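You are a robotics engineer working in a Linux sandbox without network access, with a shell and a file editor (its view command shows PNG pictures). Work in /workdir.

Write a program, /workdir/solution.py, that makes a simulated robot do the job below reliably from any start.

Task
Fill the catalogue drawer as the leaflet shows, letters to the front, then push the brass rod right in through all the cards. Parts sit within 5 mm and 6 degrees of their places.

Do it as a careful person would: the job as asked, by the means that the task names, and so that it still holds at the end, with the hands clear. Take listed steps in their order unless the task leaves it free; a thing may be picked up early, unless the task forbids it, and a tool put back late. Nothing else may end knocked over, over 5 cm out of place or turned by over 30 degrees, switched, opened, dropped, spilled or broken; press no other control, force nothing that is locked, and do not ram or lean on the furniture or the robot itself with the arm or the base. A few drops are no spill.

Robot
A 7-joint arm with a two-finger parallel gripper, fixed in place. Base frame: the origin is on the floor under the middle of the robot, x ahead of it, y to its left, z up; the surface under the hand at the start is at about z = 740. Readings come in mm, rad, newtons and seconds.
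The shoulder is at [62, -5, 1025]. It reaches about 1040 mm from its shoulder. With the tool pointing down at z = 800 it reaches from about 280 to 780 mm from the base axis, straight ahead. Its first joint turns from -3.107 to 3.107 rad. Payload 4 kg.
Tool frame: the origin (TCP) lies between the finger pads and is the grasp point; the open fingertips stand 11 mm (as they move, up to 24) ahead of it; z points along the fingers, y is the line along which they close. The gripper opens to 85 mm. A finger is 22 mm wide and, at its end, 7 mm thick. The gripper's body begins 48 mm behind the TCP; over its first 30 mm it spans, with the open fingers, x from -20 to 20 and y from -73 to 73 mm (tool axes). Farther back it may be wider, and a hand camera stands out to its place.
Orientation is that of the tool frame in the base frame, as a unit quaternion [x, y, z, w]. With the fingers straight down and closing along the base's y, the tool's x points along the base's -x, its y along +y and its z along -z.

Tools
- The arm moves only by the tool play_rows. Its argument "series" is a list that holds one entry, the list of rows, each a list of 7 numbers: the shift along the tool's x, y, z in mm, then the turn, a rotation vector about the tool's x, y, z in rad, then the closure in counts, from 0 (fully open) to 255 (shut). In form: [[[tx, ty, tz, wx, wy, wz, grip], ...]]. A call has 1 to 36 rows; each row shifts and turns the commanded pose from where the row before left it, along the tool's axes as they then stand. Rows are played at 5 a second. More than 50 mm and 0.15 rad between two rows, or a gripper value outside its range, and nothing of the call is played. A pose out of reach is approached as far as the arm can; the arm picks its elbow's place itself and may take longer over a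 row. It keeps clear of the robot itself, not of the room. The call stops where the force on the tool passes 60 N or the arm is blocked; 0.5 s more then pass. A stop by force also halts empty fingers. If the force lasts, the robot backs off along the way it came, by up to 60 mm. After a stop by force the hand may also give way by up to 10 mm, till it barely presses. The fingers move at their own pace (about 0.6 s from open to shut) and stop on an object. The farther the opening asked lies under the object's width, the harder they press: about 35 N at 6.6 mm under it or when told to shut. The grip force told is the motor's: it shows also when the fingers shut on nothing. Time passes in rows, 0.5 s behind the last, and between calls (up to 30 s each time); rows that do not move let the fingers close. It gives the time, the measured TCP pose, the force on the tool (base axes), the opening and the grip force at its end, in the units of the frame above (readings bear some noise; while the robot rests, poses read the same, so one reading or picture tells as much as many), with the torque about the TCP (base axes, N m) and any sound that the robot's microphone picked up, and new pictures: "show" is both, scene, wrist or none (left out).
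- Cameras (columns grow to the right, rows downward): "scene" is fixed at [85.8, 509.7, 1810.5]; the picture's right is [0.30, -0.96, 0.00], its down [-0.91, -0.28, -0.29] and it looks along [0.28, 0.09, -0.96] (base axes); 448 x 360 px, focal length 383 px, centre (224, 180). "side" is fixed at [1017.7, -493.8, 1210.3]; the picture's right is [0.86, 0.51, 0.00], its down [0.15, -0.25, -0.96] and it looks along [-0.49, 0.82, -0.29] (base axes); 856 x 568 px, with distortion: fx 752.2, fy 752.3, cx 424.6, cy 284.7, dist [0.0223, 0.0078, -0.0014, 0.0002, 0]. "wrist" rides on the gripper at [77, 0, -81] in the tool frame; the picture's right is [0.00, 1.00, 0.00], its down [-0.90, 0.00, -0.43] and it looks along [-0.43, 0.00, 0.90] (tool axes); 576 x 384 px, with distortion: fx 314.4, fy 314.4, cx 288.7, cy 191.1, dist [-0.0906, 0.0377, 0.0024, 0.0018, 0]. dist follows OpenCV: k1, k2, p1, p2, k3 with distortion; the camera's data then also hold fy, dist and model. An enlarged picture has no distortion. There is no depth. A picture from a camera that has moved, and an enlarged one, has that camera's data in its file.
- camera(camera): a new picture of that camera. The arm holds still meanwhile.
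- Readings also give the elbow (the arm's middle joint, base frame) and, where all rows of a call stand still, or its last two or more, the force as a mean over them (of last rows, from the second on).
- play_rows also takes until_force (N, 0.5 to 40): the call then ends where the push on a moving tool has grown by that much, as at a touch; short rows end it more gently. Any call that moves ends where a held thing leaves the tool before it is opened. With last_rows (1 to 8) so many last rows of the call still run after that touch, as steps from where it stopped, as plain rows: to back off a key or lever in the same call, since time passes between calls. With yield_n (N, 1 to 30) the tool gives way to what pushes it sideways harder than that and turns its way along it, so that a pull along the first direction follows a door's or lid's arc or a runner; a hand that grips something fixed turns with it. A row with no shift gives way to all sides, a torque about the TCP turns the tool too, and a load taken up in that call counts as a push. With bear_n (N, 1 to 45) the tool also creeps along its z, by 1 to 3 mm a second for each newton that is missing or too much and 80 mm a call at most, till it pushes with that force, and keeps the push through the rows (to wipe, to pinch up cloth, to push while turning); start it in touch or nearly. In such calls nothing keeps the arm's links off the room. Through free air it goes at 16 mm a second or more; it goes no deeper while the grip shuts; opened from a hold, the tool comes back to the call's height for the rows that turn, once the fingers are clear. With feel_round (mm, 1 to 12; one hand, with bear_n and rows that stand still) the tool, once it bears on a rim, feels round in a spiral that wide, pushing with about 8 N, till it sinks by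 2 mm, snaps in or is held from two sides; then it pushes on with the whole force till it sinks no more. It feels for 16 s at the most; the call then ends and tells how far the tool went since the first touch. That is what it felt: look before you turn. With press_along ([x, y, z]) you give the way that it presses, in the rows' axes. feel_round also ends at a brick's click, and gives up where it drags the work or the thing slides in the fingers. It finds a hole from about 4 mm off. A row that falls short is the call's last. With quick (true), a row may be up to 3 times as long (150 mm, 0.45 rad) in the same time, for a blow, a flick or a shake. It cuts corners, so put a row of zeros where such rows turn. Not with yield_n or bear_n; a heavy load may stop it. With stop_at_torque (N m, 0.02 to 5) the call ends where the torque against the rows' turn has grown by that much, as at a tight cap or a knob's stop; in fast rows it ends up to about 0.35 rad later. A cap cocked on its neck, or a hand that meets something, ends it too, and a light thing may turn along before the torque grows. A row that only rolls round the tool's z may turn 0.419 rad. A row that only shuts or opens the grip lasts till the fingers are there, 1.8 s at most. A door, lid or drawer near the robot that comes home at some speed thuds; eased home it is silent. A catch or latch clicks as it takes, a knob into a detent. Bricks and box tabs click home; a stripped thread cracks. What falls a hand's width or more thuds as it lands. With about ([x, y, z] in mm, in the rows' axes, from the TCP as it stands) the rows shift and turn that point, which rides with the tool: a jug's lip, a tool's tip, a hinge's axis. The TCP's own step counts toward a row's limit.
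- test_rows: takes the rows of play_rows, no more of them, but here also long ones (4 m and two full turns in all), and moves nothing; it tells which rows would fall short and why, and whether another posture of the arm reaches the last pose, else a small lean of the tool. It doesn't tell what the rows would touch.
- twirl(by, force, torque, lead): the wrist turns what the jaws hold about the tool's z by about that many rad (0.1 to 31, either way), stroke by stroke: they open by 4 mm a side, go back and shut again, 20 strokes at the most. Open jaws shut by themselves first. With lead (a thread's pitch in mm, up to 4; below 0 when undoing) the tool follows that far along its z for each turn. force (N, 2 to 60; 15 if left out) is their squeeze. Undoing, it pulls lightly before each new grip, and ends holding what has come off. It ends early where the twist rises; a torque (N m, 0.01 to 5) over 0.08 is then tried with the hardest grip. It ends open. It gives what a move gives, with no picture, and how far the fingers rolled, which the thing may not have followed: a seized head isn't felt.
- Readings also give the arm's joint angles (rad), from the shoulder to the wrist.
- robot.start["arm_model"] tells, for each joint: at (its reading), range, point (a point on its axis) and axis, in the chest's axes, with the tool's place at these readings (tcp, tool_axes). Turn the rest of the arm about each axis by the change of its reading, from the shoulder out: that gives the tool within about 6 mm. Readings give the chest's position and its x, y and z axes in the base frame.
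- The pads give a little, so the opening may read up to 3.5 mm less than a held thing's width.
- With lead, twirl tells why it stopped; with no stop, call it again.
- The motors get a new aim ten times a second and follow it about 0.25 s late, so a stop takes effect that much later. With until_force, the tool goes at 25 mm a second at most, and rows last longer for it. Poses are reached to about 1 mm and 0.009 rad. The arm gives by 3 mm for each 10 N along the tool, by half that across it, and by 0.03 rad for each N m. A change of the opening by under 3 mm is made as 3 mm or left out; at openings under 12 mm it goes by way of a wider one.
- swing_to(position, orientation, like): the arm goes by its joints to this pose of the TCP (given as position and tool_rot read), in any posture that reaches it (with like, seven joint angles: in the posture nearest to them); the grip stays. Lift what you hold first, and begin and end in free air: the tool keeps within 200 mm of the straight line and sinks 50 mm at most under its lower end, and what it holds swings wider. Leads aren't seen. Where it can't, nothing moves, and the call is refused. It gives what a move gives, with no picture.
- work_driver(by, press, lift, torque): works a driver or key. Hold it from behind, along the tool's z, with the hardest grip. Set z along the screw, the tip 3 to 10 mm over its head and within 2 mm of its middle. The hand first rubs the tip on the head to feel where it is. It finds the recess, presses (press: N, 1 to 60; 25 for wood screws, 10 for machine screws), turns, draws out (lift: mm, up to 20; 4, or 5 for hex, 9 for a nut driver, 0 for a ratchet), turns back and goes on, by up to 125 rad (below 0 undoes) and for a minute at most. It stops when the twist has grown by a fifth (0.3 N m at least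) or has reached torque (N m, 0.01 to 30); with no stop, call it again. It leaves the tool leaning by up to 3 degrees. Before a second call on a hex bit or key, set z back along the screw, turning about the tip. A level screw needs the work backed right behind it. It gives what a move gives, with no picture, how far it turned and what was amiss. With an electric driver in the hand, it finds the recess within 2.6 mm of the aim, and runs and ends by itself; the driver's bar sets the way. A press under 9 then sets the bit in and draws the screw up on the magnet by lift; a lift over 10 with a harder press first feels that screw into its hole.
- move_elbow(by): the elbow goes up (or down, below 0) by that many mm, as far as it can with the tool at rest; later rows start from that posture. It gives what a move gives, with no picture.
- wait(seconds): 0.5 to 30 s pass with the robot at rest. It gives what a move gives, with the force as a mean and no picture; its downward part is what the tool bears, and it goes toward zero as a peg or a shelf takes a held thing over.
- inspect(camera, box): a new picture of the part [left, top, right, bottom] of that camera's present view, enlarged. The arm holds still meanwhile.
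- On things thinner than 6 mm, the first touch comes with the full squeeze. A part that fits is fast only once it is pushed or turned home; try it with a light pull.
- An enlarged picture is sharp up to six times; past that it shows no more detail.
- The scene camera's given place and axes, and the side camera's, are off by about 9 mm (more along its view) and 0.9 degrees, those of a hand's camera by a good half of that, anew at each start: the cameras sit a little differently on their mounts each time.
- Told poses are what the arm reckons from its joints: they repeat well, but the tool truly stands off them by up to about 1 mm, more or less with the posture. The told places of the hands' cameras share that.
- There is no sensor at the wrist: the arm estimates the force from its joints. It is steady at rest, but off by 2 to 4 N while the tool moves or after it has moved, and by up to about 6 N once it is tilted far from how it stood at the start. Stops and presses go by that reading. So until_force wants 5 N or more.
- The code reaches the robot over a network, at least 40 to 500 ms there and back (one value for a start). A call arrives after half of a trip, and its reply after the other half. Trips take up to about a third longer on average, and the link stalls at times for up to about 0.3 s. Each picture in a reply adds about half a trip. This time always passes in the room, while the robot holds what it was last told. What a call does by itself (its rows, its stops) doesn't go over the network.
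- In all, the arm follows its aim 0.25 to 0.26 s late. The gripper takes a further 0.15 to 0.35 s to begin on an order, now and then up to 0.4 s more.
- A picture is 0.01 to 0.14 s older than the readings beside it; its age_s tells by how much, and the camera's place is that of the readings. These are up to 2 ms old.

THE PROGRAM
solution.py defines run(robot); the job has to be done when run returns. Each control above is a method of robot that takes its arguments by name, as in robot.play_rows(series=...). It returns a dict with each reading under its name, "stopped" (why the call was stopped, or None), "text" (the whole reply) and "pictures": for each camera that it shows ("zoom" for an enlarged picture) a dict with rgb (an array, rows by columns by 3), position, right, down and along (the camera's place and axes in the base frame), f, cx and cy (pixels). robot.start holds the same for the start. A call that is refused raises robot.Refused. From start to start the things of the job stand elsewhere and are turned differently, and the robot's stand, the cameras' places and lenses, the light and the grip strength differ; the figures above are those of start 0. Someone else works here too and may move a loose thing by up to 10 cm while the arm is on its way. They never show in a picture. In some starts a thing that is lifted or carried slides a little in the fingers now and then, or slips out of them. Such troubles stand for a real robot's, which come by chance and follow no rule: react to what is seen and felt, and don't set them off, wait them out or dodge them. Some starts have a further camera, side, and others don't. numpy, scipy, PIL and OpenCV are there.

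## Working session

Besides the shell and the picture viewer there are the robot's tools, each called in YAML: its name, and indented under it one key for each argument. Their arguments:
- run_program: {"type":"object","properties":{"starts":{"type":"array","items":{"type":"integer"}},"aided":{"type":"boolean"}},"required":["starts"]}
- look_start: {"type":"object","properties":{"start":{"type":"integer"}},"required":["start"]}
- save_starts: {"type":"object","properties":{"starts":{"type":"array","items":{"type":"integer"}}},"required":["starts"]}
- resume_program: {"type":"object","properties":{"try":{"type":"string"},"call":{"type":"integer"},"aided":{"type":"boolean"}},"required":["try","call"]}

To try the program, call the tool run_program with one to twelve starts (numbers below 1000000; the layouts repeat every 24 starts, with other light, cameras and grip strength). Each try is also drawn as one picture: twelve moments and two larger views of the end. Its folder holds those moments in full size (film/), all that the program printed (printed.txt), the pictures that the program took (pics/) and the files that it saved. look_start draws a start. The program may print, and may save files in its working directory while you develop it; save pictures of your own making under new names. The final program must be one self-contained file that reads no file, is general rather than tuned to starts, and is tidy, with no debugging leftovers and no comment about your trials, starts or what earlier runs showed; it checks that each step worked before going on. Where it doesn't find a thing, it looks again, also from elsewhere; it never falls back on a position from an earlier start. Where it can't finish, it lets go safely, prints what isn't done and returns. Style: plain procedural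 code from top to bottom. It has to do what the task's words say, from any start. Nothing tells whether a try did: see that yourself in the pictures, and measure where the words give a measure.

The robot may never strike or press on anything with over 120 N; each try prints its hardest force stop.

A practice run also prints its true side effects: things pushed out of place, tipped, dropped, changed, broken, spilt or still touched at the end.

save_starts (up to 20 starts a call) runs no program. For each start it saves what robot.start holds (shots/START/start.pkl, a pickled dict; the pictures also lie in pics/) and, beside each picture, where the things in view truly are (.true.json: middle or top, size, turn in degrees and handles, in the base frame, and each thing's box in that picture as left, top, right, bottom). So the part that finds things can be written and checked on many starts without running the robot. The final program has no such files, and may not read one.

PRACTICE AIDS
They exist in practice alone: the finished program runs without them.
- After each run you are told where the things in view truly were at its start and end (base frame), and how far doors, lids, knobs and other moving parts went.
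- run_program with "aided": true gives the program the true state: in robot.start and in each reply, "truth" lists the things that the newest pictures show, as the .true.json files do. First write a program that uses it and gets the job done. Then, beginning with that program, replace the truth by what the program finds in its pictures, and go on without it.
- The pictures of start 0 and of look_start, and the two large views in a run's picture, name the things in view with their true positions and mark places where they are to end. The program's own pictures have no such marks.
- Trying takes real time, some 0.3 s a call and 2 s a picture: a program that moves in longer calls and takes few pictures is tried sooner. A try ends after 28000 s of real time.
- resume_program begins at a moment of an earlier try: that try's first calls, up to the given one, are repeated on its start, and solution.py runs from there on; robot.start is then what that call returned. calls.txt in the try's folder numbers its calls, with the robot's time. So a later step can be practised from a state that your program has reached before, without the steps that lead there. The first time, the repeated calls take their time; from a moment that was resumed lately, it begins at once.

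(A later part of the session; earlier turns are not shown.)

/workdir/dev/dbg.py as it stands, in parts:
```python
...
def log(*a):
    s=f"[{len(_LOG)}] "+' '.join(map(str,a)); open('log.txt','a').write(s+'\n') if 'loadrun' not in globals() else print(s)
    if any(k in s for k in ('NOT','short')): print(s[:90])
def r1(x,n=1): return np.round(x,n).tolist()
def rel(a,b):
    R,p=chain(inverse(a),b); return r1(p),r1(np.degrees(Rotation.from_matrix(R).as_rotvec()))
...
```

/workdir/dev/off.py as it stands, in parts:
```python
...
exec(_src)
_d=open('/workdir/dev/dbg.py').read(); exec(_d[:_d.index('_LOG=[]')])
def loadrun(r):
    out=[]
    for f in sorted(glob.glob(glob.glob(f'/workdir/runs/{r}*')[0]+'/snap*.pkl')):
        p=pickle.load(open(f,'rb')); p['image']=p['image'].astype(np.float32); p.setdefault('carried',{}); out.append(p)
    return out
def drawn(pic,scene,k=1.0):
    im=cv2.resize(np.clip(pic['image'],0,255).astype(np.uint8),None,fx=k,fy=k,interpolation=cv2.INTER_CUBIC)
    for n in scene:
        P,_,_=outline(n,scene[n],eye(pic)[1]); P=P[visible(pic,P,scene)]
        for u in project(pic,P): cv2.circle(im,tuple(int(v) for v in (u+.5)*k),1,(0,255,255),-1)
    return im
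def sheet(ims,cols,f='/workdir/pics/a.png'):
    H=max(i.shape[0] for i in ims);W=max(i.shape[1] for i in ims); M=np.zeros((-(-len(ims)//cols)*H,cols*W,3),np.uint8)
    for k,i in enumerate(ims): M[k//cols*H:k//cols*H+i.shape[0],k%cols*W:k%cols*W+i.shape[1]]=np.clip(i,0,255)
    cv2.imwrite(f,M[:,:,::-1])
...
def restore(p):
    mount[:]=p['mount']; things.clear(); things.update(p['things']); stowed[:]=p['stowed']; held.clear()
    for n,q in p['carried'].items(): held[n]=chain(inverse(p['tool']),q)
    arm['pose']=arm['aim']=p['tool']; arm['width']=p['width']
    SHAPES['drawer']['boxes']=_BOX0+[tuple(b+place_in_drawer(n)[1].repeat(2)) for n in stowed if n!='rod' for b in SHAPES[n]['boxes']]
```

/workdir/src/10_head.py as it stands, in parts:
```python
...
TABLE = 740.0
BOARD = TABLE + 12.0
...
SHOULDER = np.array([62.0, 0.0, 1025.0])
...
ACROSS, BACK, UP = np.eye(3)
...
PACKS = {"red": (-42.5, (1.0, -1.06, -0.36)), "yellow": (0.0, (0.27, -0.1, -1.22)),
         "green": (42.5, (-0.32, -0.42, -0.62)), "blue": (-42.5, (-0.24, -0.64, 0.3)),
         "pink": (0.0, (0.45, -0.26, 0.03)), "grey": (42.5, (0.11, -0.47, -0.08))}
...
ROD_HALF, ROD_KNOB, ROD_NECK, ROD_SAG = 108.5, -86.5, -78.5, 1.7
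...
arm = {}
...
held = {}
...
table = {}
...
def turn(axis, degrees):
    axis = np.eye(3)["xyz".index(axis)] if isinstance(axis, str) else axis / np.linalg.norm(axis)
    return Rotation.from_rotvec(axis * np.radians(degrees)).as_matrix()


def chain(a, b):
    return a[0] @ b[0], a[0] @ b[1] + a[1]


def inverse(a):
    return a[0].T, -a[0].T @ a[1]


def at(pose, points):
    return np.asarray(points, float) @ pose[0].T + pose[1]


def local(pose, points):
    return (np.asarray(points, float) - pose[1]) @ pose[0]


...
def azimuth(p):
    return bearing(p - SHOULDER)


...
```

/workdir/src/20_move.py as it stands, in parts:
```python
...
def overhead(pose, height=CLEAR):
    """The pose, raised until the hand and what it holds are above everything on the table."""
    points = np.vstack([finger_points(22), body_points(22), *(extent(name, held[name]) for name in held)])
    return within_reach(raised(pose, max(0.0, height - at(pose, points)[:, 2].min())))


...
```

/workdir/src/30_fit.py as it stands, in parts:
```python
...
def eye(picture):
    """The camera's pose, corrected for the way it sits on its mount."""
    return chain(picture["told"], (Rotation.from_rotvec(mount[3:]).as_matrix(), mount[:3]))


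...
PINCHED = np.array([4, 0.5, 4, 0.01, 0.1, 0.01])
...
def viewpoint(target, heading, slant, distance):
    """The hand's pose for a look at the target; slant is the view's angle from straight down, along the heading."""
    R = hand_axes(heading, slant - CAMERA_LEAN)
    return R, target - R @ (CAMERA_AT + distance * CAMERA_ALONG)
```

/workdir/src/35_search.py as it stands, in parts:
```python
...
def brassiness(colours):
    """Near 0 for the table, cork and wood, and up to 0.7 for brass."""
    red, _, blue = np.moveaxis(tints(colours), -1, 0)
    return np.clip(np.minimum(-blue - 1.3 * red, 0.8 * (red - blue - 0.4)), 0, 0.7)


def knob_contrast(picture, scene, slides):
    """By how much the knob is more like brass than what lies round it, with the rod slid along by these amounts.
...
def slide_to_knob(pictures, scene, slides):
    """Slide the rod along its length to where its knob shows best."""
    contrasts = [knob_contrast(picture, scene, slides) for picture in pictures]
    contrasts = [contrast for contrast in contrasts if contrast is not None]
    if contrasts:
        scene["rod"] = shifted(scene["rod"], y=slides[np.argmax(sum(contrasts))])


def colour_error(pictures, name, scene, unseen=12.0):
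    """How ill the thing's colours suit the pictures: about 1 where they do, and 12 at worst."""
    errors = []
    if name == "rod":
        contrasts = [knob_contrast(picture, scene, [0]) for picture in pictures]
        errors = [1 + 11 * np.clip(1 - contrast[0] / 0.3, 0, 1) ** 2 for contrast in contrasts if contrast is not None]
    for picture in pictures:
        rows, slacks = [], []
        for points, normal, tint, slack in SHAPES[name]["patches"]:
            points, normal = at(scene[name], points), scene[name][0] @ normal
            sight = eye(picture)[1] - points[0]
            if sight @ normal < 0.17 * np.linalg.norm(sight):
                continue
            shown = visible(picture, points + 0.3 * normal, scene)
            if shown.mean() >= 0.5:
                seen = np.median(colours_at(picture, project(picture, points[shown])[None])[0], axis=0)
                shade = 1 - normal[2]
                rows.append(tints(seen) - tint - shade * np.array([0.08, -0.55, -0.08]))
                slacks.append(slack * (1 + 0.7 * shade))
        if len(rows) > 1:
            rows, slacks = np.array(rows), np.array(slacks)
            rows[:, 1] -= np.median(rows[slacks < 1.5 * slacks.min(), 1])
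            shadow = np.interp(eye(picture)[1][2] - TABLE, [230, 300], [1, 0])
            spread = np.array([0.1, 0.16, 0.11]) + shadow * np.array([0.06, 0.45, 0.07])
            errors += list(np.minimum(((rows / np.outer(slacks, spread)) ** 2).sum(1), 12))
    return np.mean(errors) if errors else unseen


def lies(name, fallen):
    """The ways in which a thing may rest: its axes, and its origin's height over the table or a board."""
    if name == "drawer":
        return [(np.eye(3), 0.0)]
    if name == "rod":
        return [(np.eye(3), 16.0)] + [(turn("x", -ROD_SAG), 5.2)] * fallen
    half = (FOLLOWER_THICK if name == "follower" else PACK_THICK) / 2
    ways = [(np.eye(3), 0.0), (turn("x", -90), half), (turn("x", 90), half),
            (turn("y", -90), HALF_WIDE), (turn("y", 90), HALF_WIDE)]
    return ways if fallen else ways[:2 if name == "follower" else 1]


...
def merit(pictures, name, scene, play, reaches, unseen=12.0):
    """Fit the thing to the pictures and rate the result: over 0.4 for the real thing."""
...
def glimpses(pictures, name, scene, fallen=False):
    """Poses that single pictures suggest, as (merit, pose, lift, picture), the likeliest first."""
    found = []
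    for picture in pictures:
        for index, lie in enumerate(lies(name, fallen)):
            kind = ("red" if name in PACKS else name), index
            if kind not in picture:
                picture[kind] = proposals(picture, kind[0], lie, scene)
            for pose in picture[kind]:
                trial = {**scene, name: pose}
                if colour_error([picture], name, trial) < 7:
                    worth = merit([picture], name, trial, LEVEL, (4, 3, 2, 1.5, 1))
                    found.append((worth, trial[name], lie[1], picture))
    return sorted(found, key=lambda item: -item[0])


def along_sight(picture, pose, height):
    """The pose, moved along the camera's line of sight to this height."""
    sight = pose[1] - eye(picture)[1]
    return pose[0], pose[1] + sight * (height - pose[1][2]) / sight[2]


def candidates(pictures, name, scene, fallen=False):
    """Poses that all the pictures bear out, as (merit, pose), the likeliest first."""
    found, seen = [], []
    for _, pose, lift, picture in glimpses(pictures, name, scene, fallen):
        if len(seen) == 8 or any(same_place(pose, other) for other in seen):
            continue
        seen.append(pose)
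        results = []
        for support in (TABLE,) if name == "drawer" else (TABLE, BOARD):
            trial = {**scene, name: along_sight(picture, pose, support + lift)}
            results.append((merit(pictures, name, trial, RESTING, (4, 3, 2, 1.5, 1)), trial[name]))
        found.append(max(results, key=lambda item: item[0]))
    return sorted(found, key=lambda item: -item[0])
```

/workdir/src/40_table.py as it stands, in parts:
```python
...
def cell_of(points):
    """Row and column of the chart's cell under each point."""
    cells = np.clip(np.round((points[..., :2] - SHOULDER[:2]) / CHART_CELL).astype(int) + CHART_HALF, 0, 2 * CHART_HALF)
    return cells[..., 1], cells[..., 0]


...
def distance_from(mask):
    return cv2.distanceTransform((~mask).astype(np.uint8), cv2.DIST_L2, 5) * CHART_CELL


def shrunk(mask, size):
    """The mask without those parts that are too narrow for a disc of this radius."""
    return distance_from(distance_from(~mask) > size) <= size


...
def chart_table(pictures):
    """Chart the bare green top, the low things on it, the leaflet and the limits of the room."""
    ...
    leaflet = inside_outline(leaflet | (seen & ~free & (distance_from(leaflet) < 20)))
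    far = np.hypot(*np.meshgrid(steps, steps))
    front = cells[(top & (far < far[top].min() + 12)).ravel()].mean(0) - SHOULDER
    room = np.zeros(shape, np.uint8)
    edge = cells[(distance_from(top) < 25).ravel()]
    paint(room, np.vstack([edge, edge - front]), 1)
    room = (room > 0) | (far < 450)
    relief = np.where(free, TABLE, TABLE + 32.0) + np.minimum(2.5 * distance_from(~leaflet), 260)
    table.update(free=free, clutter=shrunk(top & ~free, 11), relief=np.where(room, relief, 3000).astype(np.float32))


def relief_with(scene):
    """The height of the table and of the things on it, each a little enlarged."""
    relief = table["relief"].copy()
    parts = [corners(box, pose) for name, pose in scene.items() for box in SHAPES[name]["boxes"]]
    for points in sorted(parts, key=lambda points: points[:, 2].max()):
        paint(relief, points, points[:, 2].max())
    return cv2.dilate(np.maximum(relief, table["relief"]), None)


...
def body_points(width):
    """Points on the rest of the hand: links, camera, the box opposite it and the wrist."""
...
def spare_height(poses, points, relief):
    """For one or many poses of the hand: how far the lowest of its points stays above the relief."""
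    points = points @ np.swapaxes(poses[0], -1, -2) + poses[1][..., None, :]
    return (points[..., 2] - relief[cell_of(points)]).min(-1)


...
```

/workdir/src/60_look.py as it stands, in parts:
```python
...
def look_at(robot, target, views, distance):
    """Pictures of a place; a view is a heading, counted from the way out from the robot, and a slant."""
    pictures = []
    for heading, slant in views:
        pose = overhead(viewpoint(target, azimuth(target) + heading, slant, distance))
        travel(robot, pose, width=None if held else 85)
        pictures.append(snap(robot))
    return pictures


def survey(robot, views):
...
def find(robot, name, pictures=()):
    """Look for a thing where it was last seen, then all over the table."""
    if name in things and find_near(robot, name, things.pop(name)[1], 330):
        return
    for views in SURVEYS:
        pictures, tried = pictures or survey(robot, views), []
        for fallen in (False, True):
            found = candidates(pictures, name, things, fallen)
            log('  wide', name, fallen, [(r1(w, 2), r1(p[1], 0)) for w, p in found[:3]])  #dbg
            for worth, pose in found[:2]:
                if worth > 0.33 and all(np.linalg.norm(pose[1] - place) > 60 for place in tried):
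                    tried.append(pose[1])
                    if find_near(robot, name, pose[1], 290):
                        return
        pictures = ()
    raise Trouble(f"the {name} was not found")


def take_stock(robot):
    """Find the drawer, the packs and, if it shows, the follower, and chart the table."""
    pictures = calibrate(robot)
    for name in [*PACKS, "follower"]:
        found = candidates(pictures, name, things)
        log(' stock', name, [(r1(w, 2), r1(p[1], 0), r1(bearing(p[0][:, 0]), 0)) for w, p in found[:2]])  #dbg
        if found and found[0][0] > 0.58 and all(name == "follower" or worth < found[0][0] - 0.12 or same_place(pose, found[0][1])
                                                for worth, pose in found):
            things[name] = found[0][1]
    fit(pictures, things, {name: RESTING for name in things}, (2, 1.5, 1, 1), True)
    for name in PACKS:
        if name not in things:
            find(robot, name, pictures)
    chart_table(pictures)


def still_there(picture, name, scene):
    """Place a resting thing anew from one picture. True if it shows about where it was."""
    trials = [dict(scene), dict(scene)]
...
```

View /workdir/pics/a.png

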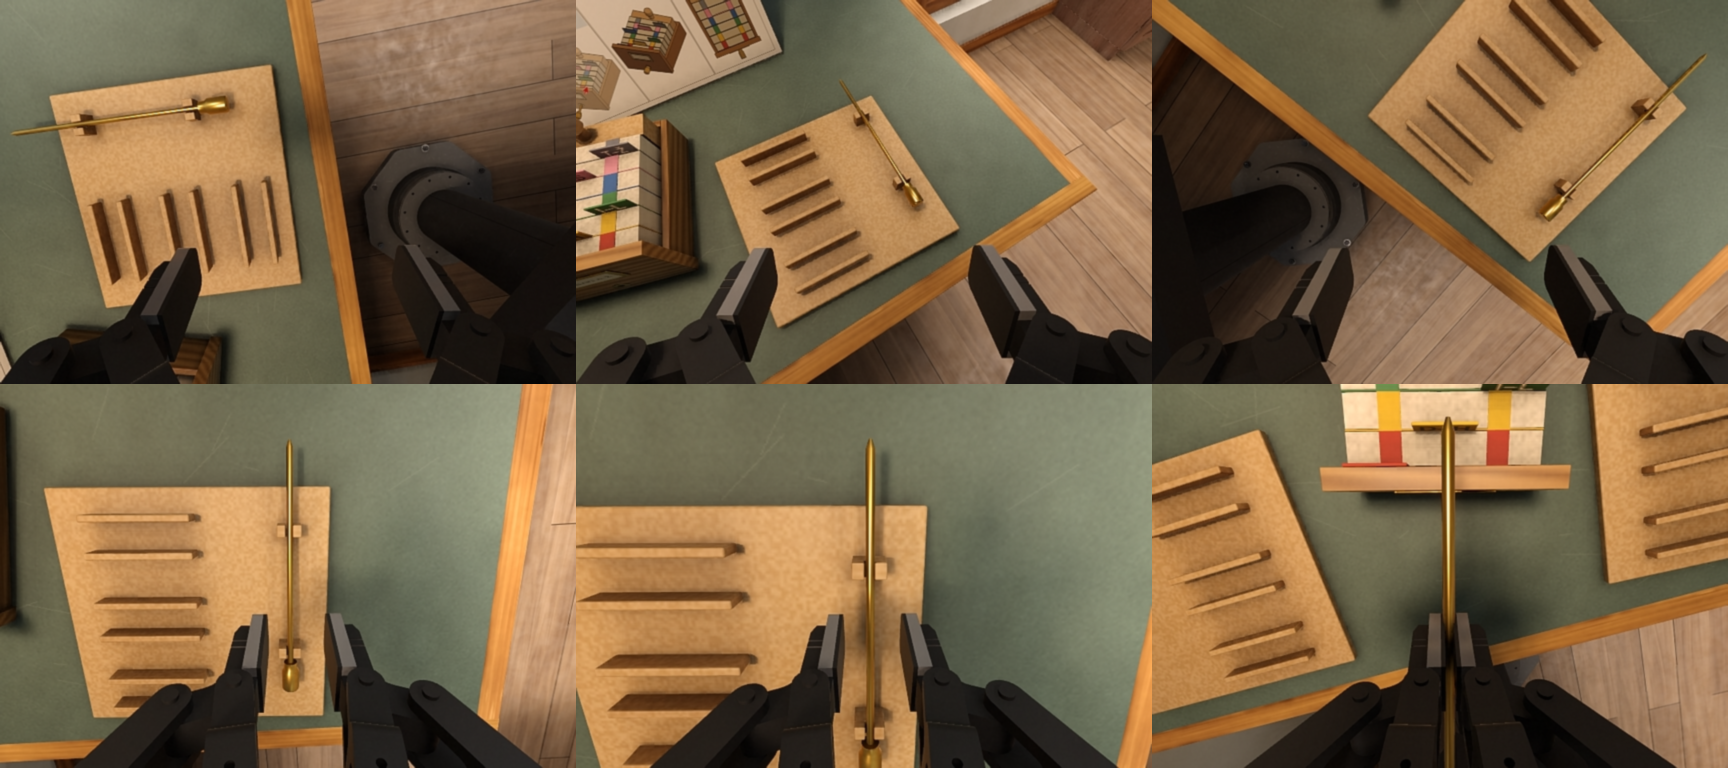

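```bash
cd /workdir; python - <<'E'
from dev.sub import *
sub('src/35_search.py','''    if name == "drawer":
        return [(np.eye(3), 0.0)]
    if name == "rod":
        return [(np.eye(3), 16.0)] + [(turn("x", -ROD_SAG), 5.2)] * fallen
''','''    if name in ("drawer", "rod"):
        return [(np.eye(3), 16.0 * (name == "rod"))]
''')
sub('src/35_search.py','''def candidates(pictures''','''def settled(name, picture, pose, lift):
    """The poses, along the camera's line of sight, in which the glimpsed thing would rest on something."""
    if name == "rod":
        lying = pose[0] @ turn("x", -ROD_SAG), pose[1]
        return [along_sight(picture, pose, BOARD + lift)] + [along_sight(picture, lying, z + 5.2) for z in (TABLE, BOARD)]
    return [along_sight(picture, pose, z + lift) for z in ((TABLE,) if name == "drawer" else (TABLE, BOARD))]


def candidates(pictures''')
sub('src/35_search.py','''        for support in (TABLE,) if name == "drawer" else (TABLE, BOARD):
            trial = {**scene, name: along_sight(picture, pose, support + lift)}
''','''        for start in settled(name, picture, pose, lift):
            trial = {**scene, name: start}
''')
sub('src/35_search.py','''                if colour_error([picture], name, trial) < 7:''','''                if name == "rod":
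                    slide_to_knob([picture], trial, np.arange(-15, 15.1))
                if on_table(pose[1]) and colour_error([picture], name, trial) < 7:''')
sub('src/40_table.py','''def relief_with(scene):''','''def on_table(place):
    return "top" not in table or table["top"][cell_of(place)]


def relief_with(scene):''')
sub('src/40_table.py','''    table.update(free=free, clutter=shrunk(top & ~free, 11), relief=np.where(room, relief, 3000).astype(np.float32))''','''    table.update(top=distance_from(top) < 40, free=free, clutter=shrunk(top & ~free, 11),
                 relief=np.where(room, relief, 3000).astype(np.float32))''')
sub('src/60_look.py','''    for name in PACKS:
        if name not in things:
            find(robot, name, pictures)
    chart_table(pictures)''','''    chart_table(pictures)
    for name in PACKS:
        if name not in things:
            find(robot, name, pictures)
            chart_table(pictures)''')
sub('src/60_look.py','''        pose = overhead(viewpoint(target, azimuth(target) + heading, slant, distance))
''','''        pose = overhead(viewpoint(target, azimuth(target) + heading, slant, distance))
        for _ in range(40):
            if "relief" not in table or spare_height(pose, body_points(85), table["relief"]) > 15:
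                break
            pose = pose[0], pose[1] + 0.03 * (SHOULDER + 450 * turn("z", table["bearing"])[:, 0] - pose[1])
''')
sub('src/60_look.py','''                if worth > 0.33 and all''','''                if worth > (0.05 if name == "rod" else 0.33) and all''')
sub('dev/dbg.py',"if any(k in s for k in ('NOT','short')): print(s[:90])","if 'NOT' in s: print(s[:60])")
E
cat > dev/t15.py <<'E'
exec(open('dev/off.py').read())
for r in ('020_start25','020_start27'):
  P=loadrun(r)
  k=[i for i,p in enumerate(P) if p['by']=='start_rod'][0]
  for Q in (P[k-8:k-5],P[k-5:k-2]):
    restore(Q[0]); print([(round(float(w),2),r1(p[1],0)) for w,p in candidates(Q,'rod',things,True)[:3]])
E
python dev/t15.py; ./mk dev/dbg.py
```

```text
[(0.6, [698.0, 158.0, 768.0]), (0.16, [709.0, 143.0, 768.0]), (0.08, [894.0, 483.0, 768.0])]
[(0.72, [698.0, 158.0, 768.0]), (0.37, [907.0, 479.0, 768.0]), (0.35, [905.0, 519.0, 745.0])]
[(0.55, [604.0, 276.0, 757.0]), (0.11, [770.0, 660.0, 768.0]), (0.07, [723.0, 704.0, 768.0])]
[(0.61, [597.0, 277.0, 768.0]), (0.12, [589.0, 282.0, 768.0]), (0.11, [507.0, 113.0, 768.0])]
```

run_program:
  starts: [24,29,30,31,32,33]
  aided: true

```text
start 24: the program ran to its end; ended at 806 s after 360 calls; force stops 0; side effects: none; picture: runs/022_start24/film.png
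truly, at the start (base frame, mm): catalogue drawer middle [443.0, 554.0, 789.0], turned 154.0 degrees; red card pack middle [589.0, 354.0, 797.0], turned -41.0 degrees; yellow card pack middle [204.0, 614.0, 797.0], turned -47.0 degrees; green card pack middle [638.0, 411.0, 797.0], turned -41.0 degrees; blue card pack middle [314.0, 717.0, 797.0], turned -47.0 degrees; pink card pack middle [540.0, 297.0, 797.0], turned -41.0 degrees; grey card pack middle [259.0, 666.0, 797.0], turned -47.0 degrees; follower block middle [91.0, 819.0, 755.0], turned 30.0 degrees; brass rod middle [710.0, 303.0, 768.0], turned -41.0 degrees; card board middle [232.0, 695.0, 755.0], turned -47.0 degrees
truly, at the end (base frame, mm): catalogue drawer middle [442.0, 443.0, 789.0], turned -45.0 degrees; red card pack middle [392.0, 394.0, 793.0], turned -45.0 degrees; yellow card pack middle [408.0, 410.0, 793.0], turned -45.0 degrees; green card pack middle [423.0, 425.0, 793.0], turned -45.0 degrees; blue card pack middle [439.0, 441.0, 793.0], turned -45.0 degrees; pink card pack middle [455.0, 457.0, 793.0], turned -45.0 degrees; grey card pack middle [473.0, 475.0, 793.0], turned -46.0 degrees; follower block middle [504.0, 485.0, 840.0], turned -46.0 degrees; brass rod middle [710.0, 303.0, 768.0], turned -41.0 degrees
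Stopped: the follower was not found. Not in place: follower, rod

start 29: the program ran to its end; ended at 653 s after 304 calls; force stops 0; side effects: none; picture: runs/022_start29/film.png
truly, at the start (base frame, mm): catalogue drawer middle [461.0, 462.0, 789.0], turned -38.0 degrees; red card pack middle [507.0, 208.0, 797.0], turned -42.0 degrees; yellow card pack middle [132.0, 485.0, 797.0], turned -57.0 degrees; green card pack middle [557.0, 264.0, 797.0], turned -42.0 degrees; blue card pack middle [258.0, 566.0, 797.0], turned -57.0 degrees; pink card pack middle [457.0, 151.0, 797.0], turned -42.0 degrees; grey card pack middle [195.0, 526.0, 797.0], turned -57.0 degrees; follower block middle [110.0, 728.0, 790.0], turned 79.0 degrees; brass rod middle [628.0, 154.0, 768.0], turned -42.0 degrees; card board middle [173.0, 559.0, 755.0], turned -57.0 degrees
truly, at the end (base frame, mm): catalogue drawer middle [488.0, 453.0, 789.0], turned -58.0 degrees; red card pack middle [429.0, 416.0, 793.0], turned -58.0 degrees; yellow card pack middle [447.0, 428.0, 793.0], turned -58.0 degrees; green card pack middle [466.0, 440.0, 793.0], turned -58.0 degrees; blue card pack middle [485.0, 451.0, 793.0], turned -58.0 degrees; pink card pack middle [503.0, 463.0, 793.0], turned -58.0 degrees; grey card pack middle [522.0, 475.0, 793.0], turned -57.0 degrees; follower block middle [547.0, 488.0, 798.0], turned 123.0 degrees; brass rod middle [476.0, 445.0, 758.0], turned -58.0 degrees; card board middle [173.0, 559.0, 755.0], turned -57.0 degrees; card and rod board middle [537.0, 181.0, 756.0], turned -42.0 degrees; catalogue leaflet middle [618.0, 667.0, 873.0], turned -37.0 degrees
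solution.py:1075: RuntimeWarning: invalid value encountered in arccos
  log('  grip', name, 'cost', r1(here[best]), r1(to_go[best]), r1(direct[best]), 'open', ways[1][best], 'lean', r1(np.degrees(np.arccos(-(things[name][0] @ ways[0][0][best])[2, 2]))), 'rest', rest and (r1(rest[1], 0), r1(rest[0][:, 2])))  #dbg
The drawer is filled and the rod is home.

start 30: the program ran to its end; ended at 262 s after 102 calls; force stops 0; side effects: none; picture: runs/022_start30/film.png
truly, at the start (base frame, mm): catalogue drawer middle [345.0, 427.0, 789.0], turned -45.0 degrees; red card pack middle [438.0, 231.0, 797.0], turned -34.0 degrees; yellow card pack middle [50.0, 476.0, 797.0], turned -46.0 degrees; green card pack middle [480.0, 293.0, 797.0], turned -34.0 degrees; blue card pack middle [157.0, 581.0, 797.0], turned -46.0 degrees; pink card pack middle [396.0, 168.0, 797.0], turned -34.0 degrees; grey card pack middle [103.0, 528.0, 797.0], turned -46.0 degrees; follower block middle [-38.0, 529.0, 802.0], turned 39.0 degrees; brass rod middle [565.0, 194.0, 768.0], turned -34.0 degrees; card and rod board middle [471.0, 208.0, 756.0], turned -34.0 degrees; catalogue leaflet middle [545.0, 599.0, 873.0], turned -28.0 degrees
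truly, at the end (base frame, mm): catalogue drawer middle [322.0, 427.0, 789.0], turned -64.0 degrees; red card pack middle [290.0, 416.0, 814.0], turned -64.0 degrees; yellow card pack middle [50.0, 476.0, 797.0], turned -46.0 degrees; green card pack middle [480.0, 293.0, 797.0], turned -34.0 degrees; blue card pack middle [157.0, 581.0, 797.0], turned -46.0 degrees; pink card pack middle [396.0, 168.0, 797.0], turned -34.0 degrees; grey card pack middle [103.0, 528.0, 797.0], turned -46.0 degrees; follower block middle [-38.0, 529.0, 802.0], turned 39.0 degrees; brass rod middle [565.0, 194.0, 768.0], turned -34.0 degrees; card board middle [76.0, 557.0, 755.0], turned -46.0 degrees
[23]   swing NOT possible it found no way there; nothing mov
Stopped: the red was not found. Not in place: red, yellow, green, blue, pink, grey, follower, rod

start 31: the program ran to its end; ended at 640 s after 305 calls; force stops 0; side effects: none; picture: runs/022_start31/film.png
truly, at the start (base frame, mm): catalogue drawer middle [537.0, 457.0, 789.0], turned -61.0 degrees; red card pack middle [575.0, 212.0, 797.0], turned -44.0 degrees; yellow card pack middle [207.0, 462.0, 797.0], turned -44.0 degrees; green card pack middle [627.0, 266.0, 797.0], turned -44.0 degrees; blue card pack middle [311.0, 570.0, 797.0], turned -44.0 degrees; pink card pack middle [522.0, 158.0, 797.0], turned -44.0 degrees; grey card pack middle [259.0, 516.0, 797.0], turned -44.0 degrees; follower block middle [128.0, 597.0, 802.0], turned -146.0 degrees; brass rod middle [693.0, 153.0, 768.0], turned -44.0 degrees; card board middle [230.0, 543.0, 755.0], turned -44.0 degrees
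truly, at the end (base frame, mm): catalogue drawer middle [554.0, 444.0, 789.0], turned -60.0 degrees; red card pack middle [493.0, 409.0, 793.0], turned -60.0 degrees; yellow card pack middle [513.0, 420.0, 793.0], turned -60.0 degrees; green card pack middle [534.0, 433.0, 793.0], turned -60.0 degrees; blue card pack middle [553.0, 444.0, 793.0], turned -60.0 degrees; pink card pack middle [572.0, 455.0, 793.0], turned -60.0 degrees; grey card pack middle [591.0, 466.0, 793.0], turned -60.0 degrees; follower block middle [613.0, 479.0, 798.0], turned -60.0 degrees; brass rod middle [541.0, 437.0, 758.0], turned -60.0 degrees; card board middle [230.0, 543.0, 755.0], turned -44.0 degrees; card and rod board middle [604.0, 184.0, 756.0], turned -44.0 degrees; catalogue leaflet middle [749.0, 597.0, 873.0], turned -48.0 degrees
solution.py:1075: RuntimeWarning: invalid value encountered in arccos
  log('  grip', name, 'cost', r1(here[best]), r1(to_go[best]), r1(direct[best]), 'open', ways[1][best], 'lean', r1(np.degrees(np.arccos(-(things[name][0] @ ways[0][0][best])[2, 2]))), 'rest', rest and (r1(rest[1], 0), r1(rest[0][:, 2])))  #dbg
The drawer is filled and the rod is home.

start 32: the program ran to its end; ended at 614 s after 300 calls; force stops 0; side effects: none; picture: runs/022_start32/film.png
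truly, at the start (base frame, mm): catalogue drawer middle [428.0, 372.0, 789.0], turned -124.0 degrees; red card pack middle [519.0, 142.0, 797.0], turned -49.0 degrees; yellow card pack middle [152.0, 404.0, 797.0], turned -45.0 degrees; green card pack middle [576.0, 192.0, 797.0], turned -49.0 degrees; blue card pack middle [258.0, 510.0, 797.0], turned -45.0 degrees; pink card pack middle [462.0, 93.0, 797.0], turned -49.0 degrees; grey card pack middle [205.0, 457.0, 797.0], turned -45.0 degrees; follower block middle [192.0, 622.0, 802.0], turned 21.0 degrees; brass rod middle [632.0, 74.0, 768.0], turned -49.0 degrees; card board middle [177.0, 485.0, 755.0], turned -45.0 degrees
truly, at the end (base frame, mm): catalogue drawer middle [513.0, 374.0, 789.0], turned -66.0 degrees; red card pack middle [449.0, 346.0, 793.0], turned -66.0 degrees; yellow card pack middle [469.0, 355.0, 793.0], turned -66.0 degrees; green card pack middle [490.0, 364.0, 793.0], turned -66.0 degrees; blue card pack middle [511.0, 373.0, 793.0], turned -66.0 degrees; pink card pack middle [531.0, 382.0, 793.0], turned -66.0 degrees; grey card pack middle [551.0, 390.0, 793.0], turned -66.0 degrees; follower block middle [576.0, 401.0, 798.0], turned 114.0 degrees; brass rod middle [499.0, 368.0, 758.0], turned -66.0 degrees; card board middle [177.0, 485.0, 755.0], turned -45.0 degrees; card and rod board middle [546.0, 112.0, 756.0], turned -49.0 degrees; catalogue leaflet middle [584.0, 630.0, 873.0], turned -36.0 degrees
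The drawer is filled and the rod is home.

start 33: the program ran to its end; ended at 260 s after 107 calls; force stops 0; side effects: none; picture: runs/022_start33/film.png
truly, at the start (base frame, mm): catalogue drawer middle [395.0, 503.0, 789.0], turned -21.0 degrees; red card pack middle [479.0, 247.0, 797.0], turned -44.0 degrees; yellow card pack middle [113.0, 517.0, 797.0], turned -38.0 degrees; green card pack middle [531.0, 302.0, 797.0], turned -44.0 degrees; blue card pack middle [206.0, 635.0, 797.0], turned -38.0 degrees; pink card pack middle [427.0, 193.0, 797.0], turned -44.0 degrees; grey card pack middle [159.0, 576.0, 797.0], turned -38.0 degrees; follower block middle [-93.0, 635.0, 755.0], turned 80.0 degrees; brass rod middle [598.0, 190.0, 768.0], turned -44.0 degrees; card and rod board middle [508.0, 220.0, 756.0], turned -44.0 degrees; catalogue leaflet middle [616.0, 664.0, 873.0], turned -37.0 degrees
truly, at the end (base frame, mm): catalogue drawer middle [404.0, 452.0, 789.0], turned -54.0 degrees; red card pack middle [375.0, 434.0, 814.0], turned -53.0 degrees; yellow card pack middle [113.0, 517.0, 797.0], turned -38.0 degrees; green card pack middle [531.0, 302.0, 797.0], turned -44.0 degrees; blue card pack middle [206.0, 635.0, 797.0], turned -38.0 degrees; pink card pack middle [427.0, 193.0, 797.0], turned -44.0 degrees; grey card pack middle [159.0, 576.0, 797.0], turned -38.0 degrees; follower block middle [-93.0, 635.0, 755.0], turned 80.0 degrees; brass rod middle [598.0, 190.0, 768.0], turned -44.0 degrees; card board middle [128.0, 601.0, 755.0], turned -38.0 degrees
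[0]   swing NOT possible it found no way there; nothing move
[18]   swing NOT possible it found no way there; nothing mov
Stopped: the red was not found. Not in place: red, yellow, green, blue, pink, grey, follower, rod
```

```bash
cd /workdir; for s in 30 33; do echo == $s; sed -n '/STATE red/,$p' runs/022_start$s/log.txt | cut -c1-190 | head -11; done; echo; grep -B2 -A3 'swing NOT' runs/022_start33/log.txt | head -5 | cut -c1-200; sed -n '/STATE follower/,$p' runs/022_start24/log.txt | cut -c1-190 | head -30
```

```text
== 30
[10] STATE red time 97.1
[10]   grip red cost 0.0 0.1 0.1 open 50 lean 0.0 rest None
[11]   there red [0.73, 0.73] (0.89, 96, 0.9) ([-0.8, 0.1, -0.0], [-0.0, -0.0, 0.2])
[12]   there red [0.75, 0.75] (0.89, 95, 0.5) ([0.3, -0.0, 0.0], [-0.0, -0.0, 0.0])
[12]   took red 21.7 ([-0.1, -0.1, -0.1], [0.1, -0.1, -0.3])
[13]   in hand red 0.53 ([16.5, 0.1, 6.9], [-0.2, -12.4, 0.0])
[13]   there drawer [0.55, 0.55] (0.84, 272, 3.7) ([-0.3, -0.3, 0.0], [0.0, -0.0, -0.1])
[13]    move short stopped in row 23: the force on the tool changed by as much as was asked; the commanded pose now lies on the row's line, as far along as the tool got ([4.7, 0.9, -23.2], [
[14]   in hand red 0.47 ([-20.3, 0.0, -0.0], [0.0, 18.8, -0.0])
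[14]   lowered red False ([-20.6, -32.0, 31.4], [0.1, 19.4, -0.4]) [1.0, -1.6, 0.9]
[14]    move short stopped in row 3: the force on the tool changed by as much as was asked; the commanded pose now lies on the row's line, as far along as the tool got ([-2.2, 0.7, -22.6], [
== 33
[10] STATE red time 98.2
[10]   grip red cost 0.0 0.1 0.1 open 50 lean 0.0 rest None
[11]   there red [0.79, 0.79] (0.92, 99, 0.5) ([0.2, 0.1, -0.0], [-0.0, -0.0, 0.1])
[12]   there red [0.8, 0.8] (0.93, 100, 0.5) ([0.0, -0.1, -0.0], [-0.0, -0.0, -0.0])
[12]   took red 21.6 ([-0.4, 0.0, 0.9], [-0.1, 0.0, 0.1])
[13]   in hand red 0.62 ([15.6, -0.2, 6.2], [0.4, -11.6, 0.3])
[13]   there drawer [0.64, 0.64] (0.91, 286, 3.4) ([-0.4, -0.3, 0.0], [0.0, 0.0, 0.1])
[13]    move short stopped in row 23: the force on the tool changed by as much as was asked; the commanded pose now lies on the row's line, as far along as the tool got ([3.2, -0.0, -23.1], 
[14]   in hand red 0.49 ([-19.1, 0.1, -0.2], [-0.0, 18.6, -0.2])
[14]   lowered red False ([-18.1, -32.8, 30.7], [-0.1, 19.0, -0.5]) [0.5, -2.3, 0.4]
[14]    move short stopped in row 4: the force on the tool changed by as much as was asked; the commanded pose now lies on the row's line, as far along as the tool got ([-3.7, 0.5, -21.1], [

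[0]   swing NOT possible it found no way there; nothing moved [86.4, 5.8, 0.0, 89.2, -0.2, 85.5, 159.6]
[7] calibrated [0.1, -3.7, 5.5] [2.6, 2.2, -9.3] 7
[7]  stock red [(0.76, [478.0, 247.0, 752.0], -44.0), (0.31, [479.0, 248.0, 752.0], 136.0)]
[7]  stock yellow [(0.77, [111.0, 517.0, 752.0], -38.0), (0.32, [112.0, 518.0, 752.0], 142.0)]
--
[45] STATE follower time 493.2
[45]   grip follower cost 3.8 16.0 inf open 85 lean 40.0 rest ([447.0, 667.0, 802.0], [0.5, -0.9, 0.0])
[46]   there follower [0.69, 0.69] (0.85, 98, 1.0) ([-1.0, 0.0, -1.5], [-0.0, -0.3, 0.0])
[47]   there follower [0.82, 0.82] (0.98, 76, 0.4) ([1.1, -0.0, 1.0], [0.0, -0.0, -0.0])
[47]   took follower 69.9 ([-0.3, 0.3, 0.1], [0.0, 0.2, -0.1])
[48]   in hand follower 0.78 ([-0.5, 0.9, 0.2], [-0.1, 0.2, 0.0])
[48]   grip follower cost 2.6 2.8 2.8 open 45 lean 45.0 rest None
[49]   there follower [0.53, 0.53] (0.7, 72, 1) ([0.0, 0.8, 1.3], [0.4, 0.0, 0.0])
[50]   there follower [0.74, 0.75] (0.86, 89, 0.1) ([0.0, 0.1, -1.6], [0.1, 0.0, -0.0])
[50]   took follower 22.0 ([0.0, -0.9, -0.0], [0.2, 0.0, -0.0])
[51]   in hand follower 0.47 ([-0.3, -0.1, -8.3], [-0.4, 0.5, 3.3])
[51]   there drawer [0.68, 0.68] (0.99, 38, 1) ([-0.3, 0.8, 0.0], [-0.0, -0.0, -0.4])
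[51]    move short stopped in row 13: the force on the tool changed by as much as was asked; the commanded pose now lies on the row's line, as far along as the tool got ([-44.8, 0.9, -30.8],
[52]   in hand follower 0.49 ([-11.5, 1.1, 1.1], [0.2, 1.4, -0.6])
[52]   lowered follower False ([-11.5, 68.8, 62.5], [0.4, 6.2, -0.3]) [1.0, -5.0, -2.1]
[53]   in hand follower 0.48 ([0.5, 0.1, 0.8], [-0.4, 0.2, 1.2])
[53]   there drawer [0.66, 0.66] (0.98, 36, 1) ([0.9, 0.8, 0.0], [-0.0, -0.0, -0.0])
[53]    move short stopped in row 13: the force on the tool changed by as much as was asked; the commanded pose now lies on the row's line, as far along as the tool got ([-46.2, 2.0, -30.0],
[54]   in hand follower 0.48 ([-0.9, 0.4, -1.2], [0.9, 0.0, -1.3])
[54]   lowered follower False ([-0.6, 68.9, 60.7], [1.0, 4.7, -1.3]) [0.3, -4.3, -5.5]
[54]    move short None ([-2.7, -6.3, -3.3], [-0.0, -0.0, 0.1]) [2.8, -4.7, -5.1] [1.16, 1.33, -0.54, 0.07, 1.35, 2.03, 1.38]
[55]   in hand follower 0.43 ([-0.5, -0.1, 0.6], [0.5, 0.0, 1.4])
[55]   there drawer [0.67, 0.67] (1.0, 35, 1) ([-0.3, -0.7, -0.0], [-0.0, 0.0, -0.3])
[55]    move short stopped in row 23: the force on the tool changed by as much as was asked; the commanded pose now lies on the row's line, as far along as the tool got ([-13.4, 0.3, -18.5],
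[56]   in hand follower 0.45 ([30.9, -1.7, 4.4], [-1.3, -14.3, -0.6])
[56]   lowered follower False ([25.8, 66.4, 34.1], [-1.3, -13.9, -0.7]) [1.5, -2.5, -3.0]
[57]   in hand follower 0.54 ([-1.1, 1.8, -1.2], [0.4, 1.2, -3.5])
[57]   there drawer [0.71, 0.71] (0.99, 45, 1) ([-0.4, -1.2, 0.0], [-0.0, -0.0, 0.7])
[57]    move short stopped in row 17: the force on the tool changed by as much as was asked; the commanded pose now lies on the row's line, as far along as the tool got ([-31.5, -1.5, -27.2]
[58]   in hand follower 0.53 ([13.1, 0.7, 2.0], [0.9, -7.7, -1.0])
```

```bash
cd /workdir; python - <<'E'
exec(open('dev/off.py').read())
ims=[]
for r in ('022_start30','022_start33'):
    P=loadrun(r)
    for p in (P[12],P[13]):
        restore(p); ims.append(drawn(p,{**p['carried']},1.3))
        print([ (t['centre'],t.get('yaw'),t.get('tilt')) for t in p['truth'] if 'red' in t['name']], r1(at(p['carried']['red'],[0,0,45.5])))
sheet(ims,2)
E
```

```text
[([295.0, 407.0, 906.0], -64.0, 1)] [295.3, 405.6, 905.4]
[([291.0, 415.0, 814.0], -64.0, 22)] [295.2, 406.7, 816.7]
[([378.0, 427.0, 906.0], -53.0, 1)] [377.6, 427.7, 905.9]
[([375.0, 433.0, 814.0], -54.0, 22)] [379.0, 426.8, 816.3]
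```

View /workdir/pics/a.png

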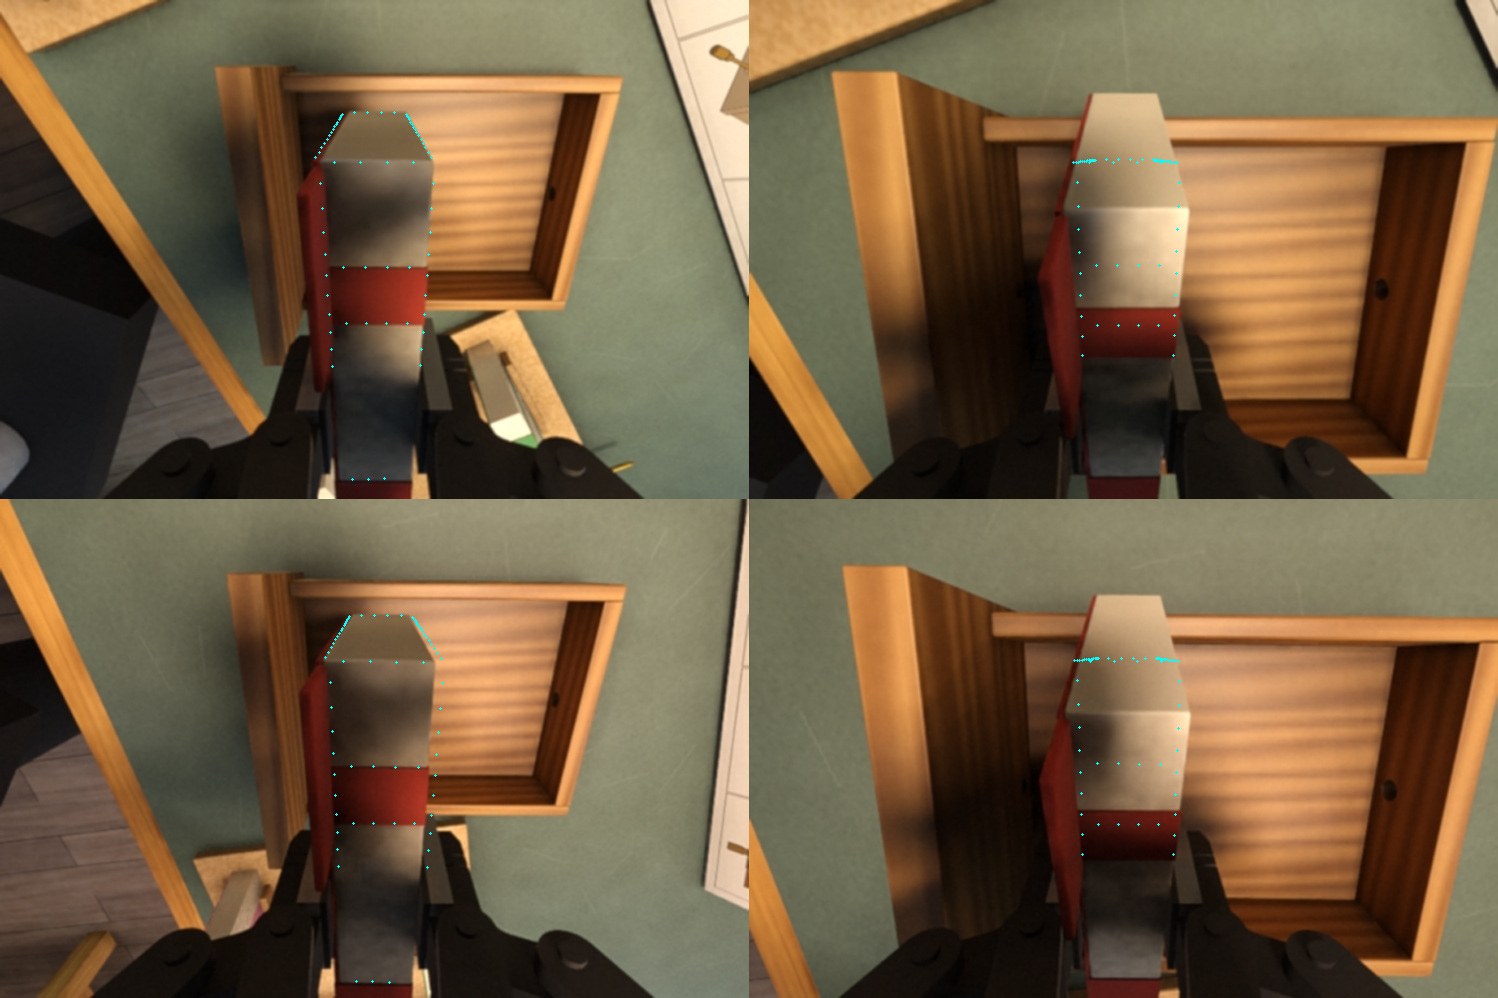

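```bash
cd /workdir; cat > dev/t17.py <<'E'
exec(open('dev/off.py').read())
import sys
for r,i in (('022_start30',12),('022_start33',12),('022_start30',13)):
    p=loadrun(r)[i]; restore(p); name='red'
    down = local((arm["pose"][0], np.zeros(3)), -UP) * [1, 0, 1]
    out=[]
    for slid, turned in ((slid, turned) for slid in (0, 7, 14, 21) for turned in (0, -6, 6, -13, 13)):
        start = chain((turn("y", turned), slid * down / np.linalg.norm(down)), held[name])
        trial = {**things, name: chain(arm["pose"], start)}
        w=merit([p], name, trial, PINCHED, (5, 4, 3, 2, 1.5, 1, 1), 1)
        out.append((round(float(w),2),slid,turned,arm['dbg'],rel(held[name], chain(inverse(arm["pose"]), trial[name]))))
    print(out[0]); [print('  ',o) for o in sorted(out,key=lambda o:-o[0])[:4]]
E
python dev/t17.py
```

```text
(0.46, 0, 0, (0.9, 62, 4.2), ([1.5, 0.3, -0.3], [0.2, -0.7, -0.5]))
   (0.56, 0, -13, (0.94, 60, 3.2), ([16.5, 0.1, 6.9], [-0.2, -12.4, 0.0]))
   (0.48, 7, -6, (0.91, 63, 4.1), ([1.9, 0.2, -0.5], [0.1, -1.0, -0.4]))
   (0.47, 0, -6, (0.91, 63, 4.1), ([1.8, 0.2, -0.4], [0.1, -1.0, -0.5]))
   (0.46, 0, 0, (0.9, 62, 4.2), ([1.5, 0.3, -0.3], [0.2, -0.7, -0.5]))
(0.57, 0, 0, (0.9, 62, 2.6), ([1.4, -0.2, -0.5], [0.5, -0.5, 0.1]))
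   (0.65, 0, -13, (0.93, 61, 1.8), ([15.6, -0.2, 6.3], [0.4, -11.6, 0.3]))
   (0.58, 0, -6, (0.91, 62, 2.6), ([1.6, -0.2, -0.5], [0.5, -0.8, 0.1]))
   (0.58, 0, 6, (0.9, 62, 2.5), ([1.2, -0.2, -0.5], [0.5, -0.3, 0.1]))
   (0.58, 7, -6, (0.91, 63, 2.6), ([1.6, -0.2, -0.7], [0.5, -0.7, 0.1]))
(-0.35, 0, 0, (0.31, 9, 6.9), ([-1.3, -0.1, 1.0], [0.1, -2.2, 0.0]))
   (0.49, 0, 13, (0.76, 49, 1.7), ([-20.3, 0.0, -0.0], [0.0, 18.8, -0.0]))
   (0.43, 7, 13, (0.72, 48, 2.1), ([-22.1, 0.1, -2.2], [0.1, 19.9, -0.1]))
   (0.26, 0, 6, (0.49, 30, 1.3), ([-14.3, -0.1, 2.7], [-0.1, 13.6, 0.3]))
   (-0.12, 7, 6, (0.34, 23, 4.9), ([-13.9, -0.3, -5.5], [0.6, 7.9, 0.3]))
```

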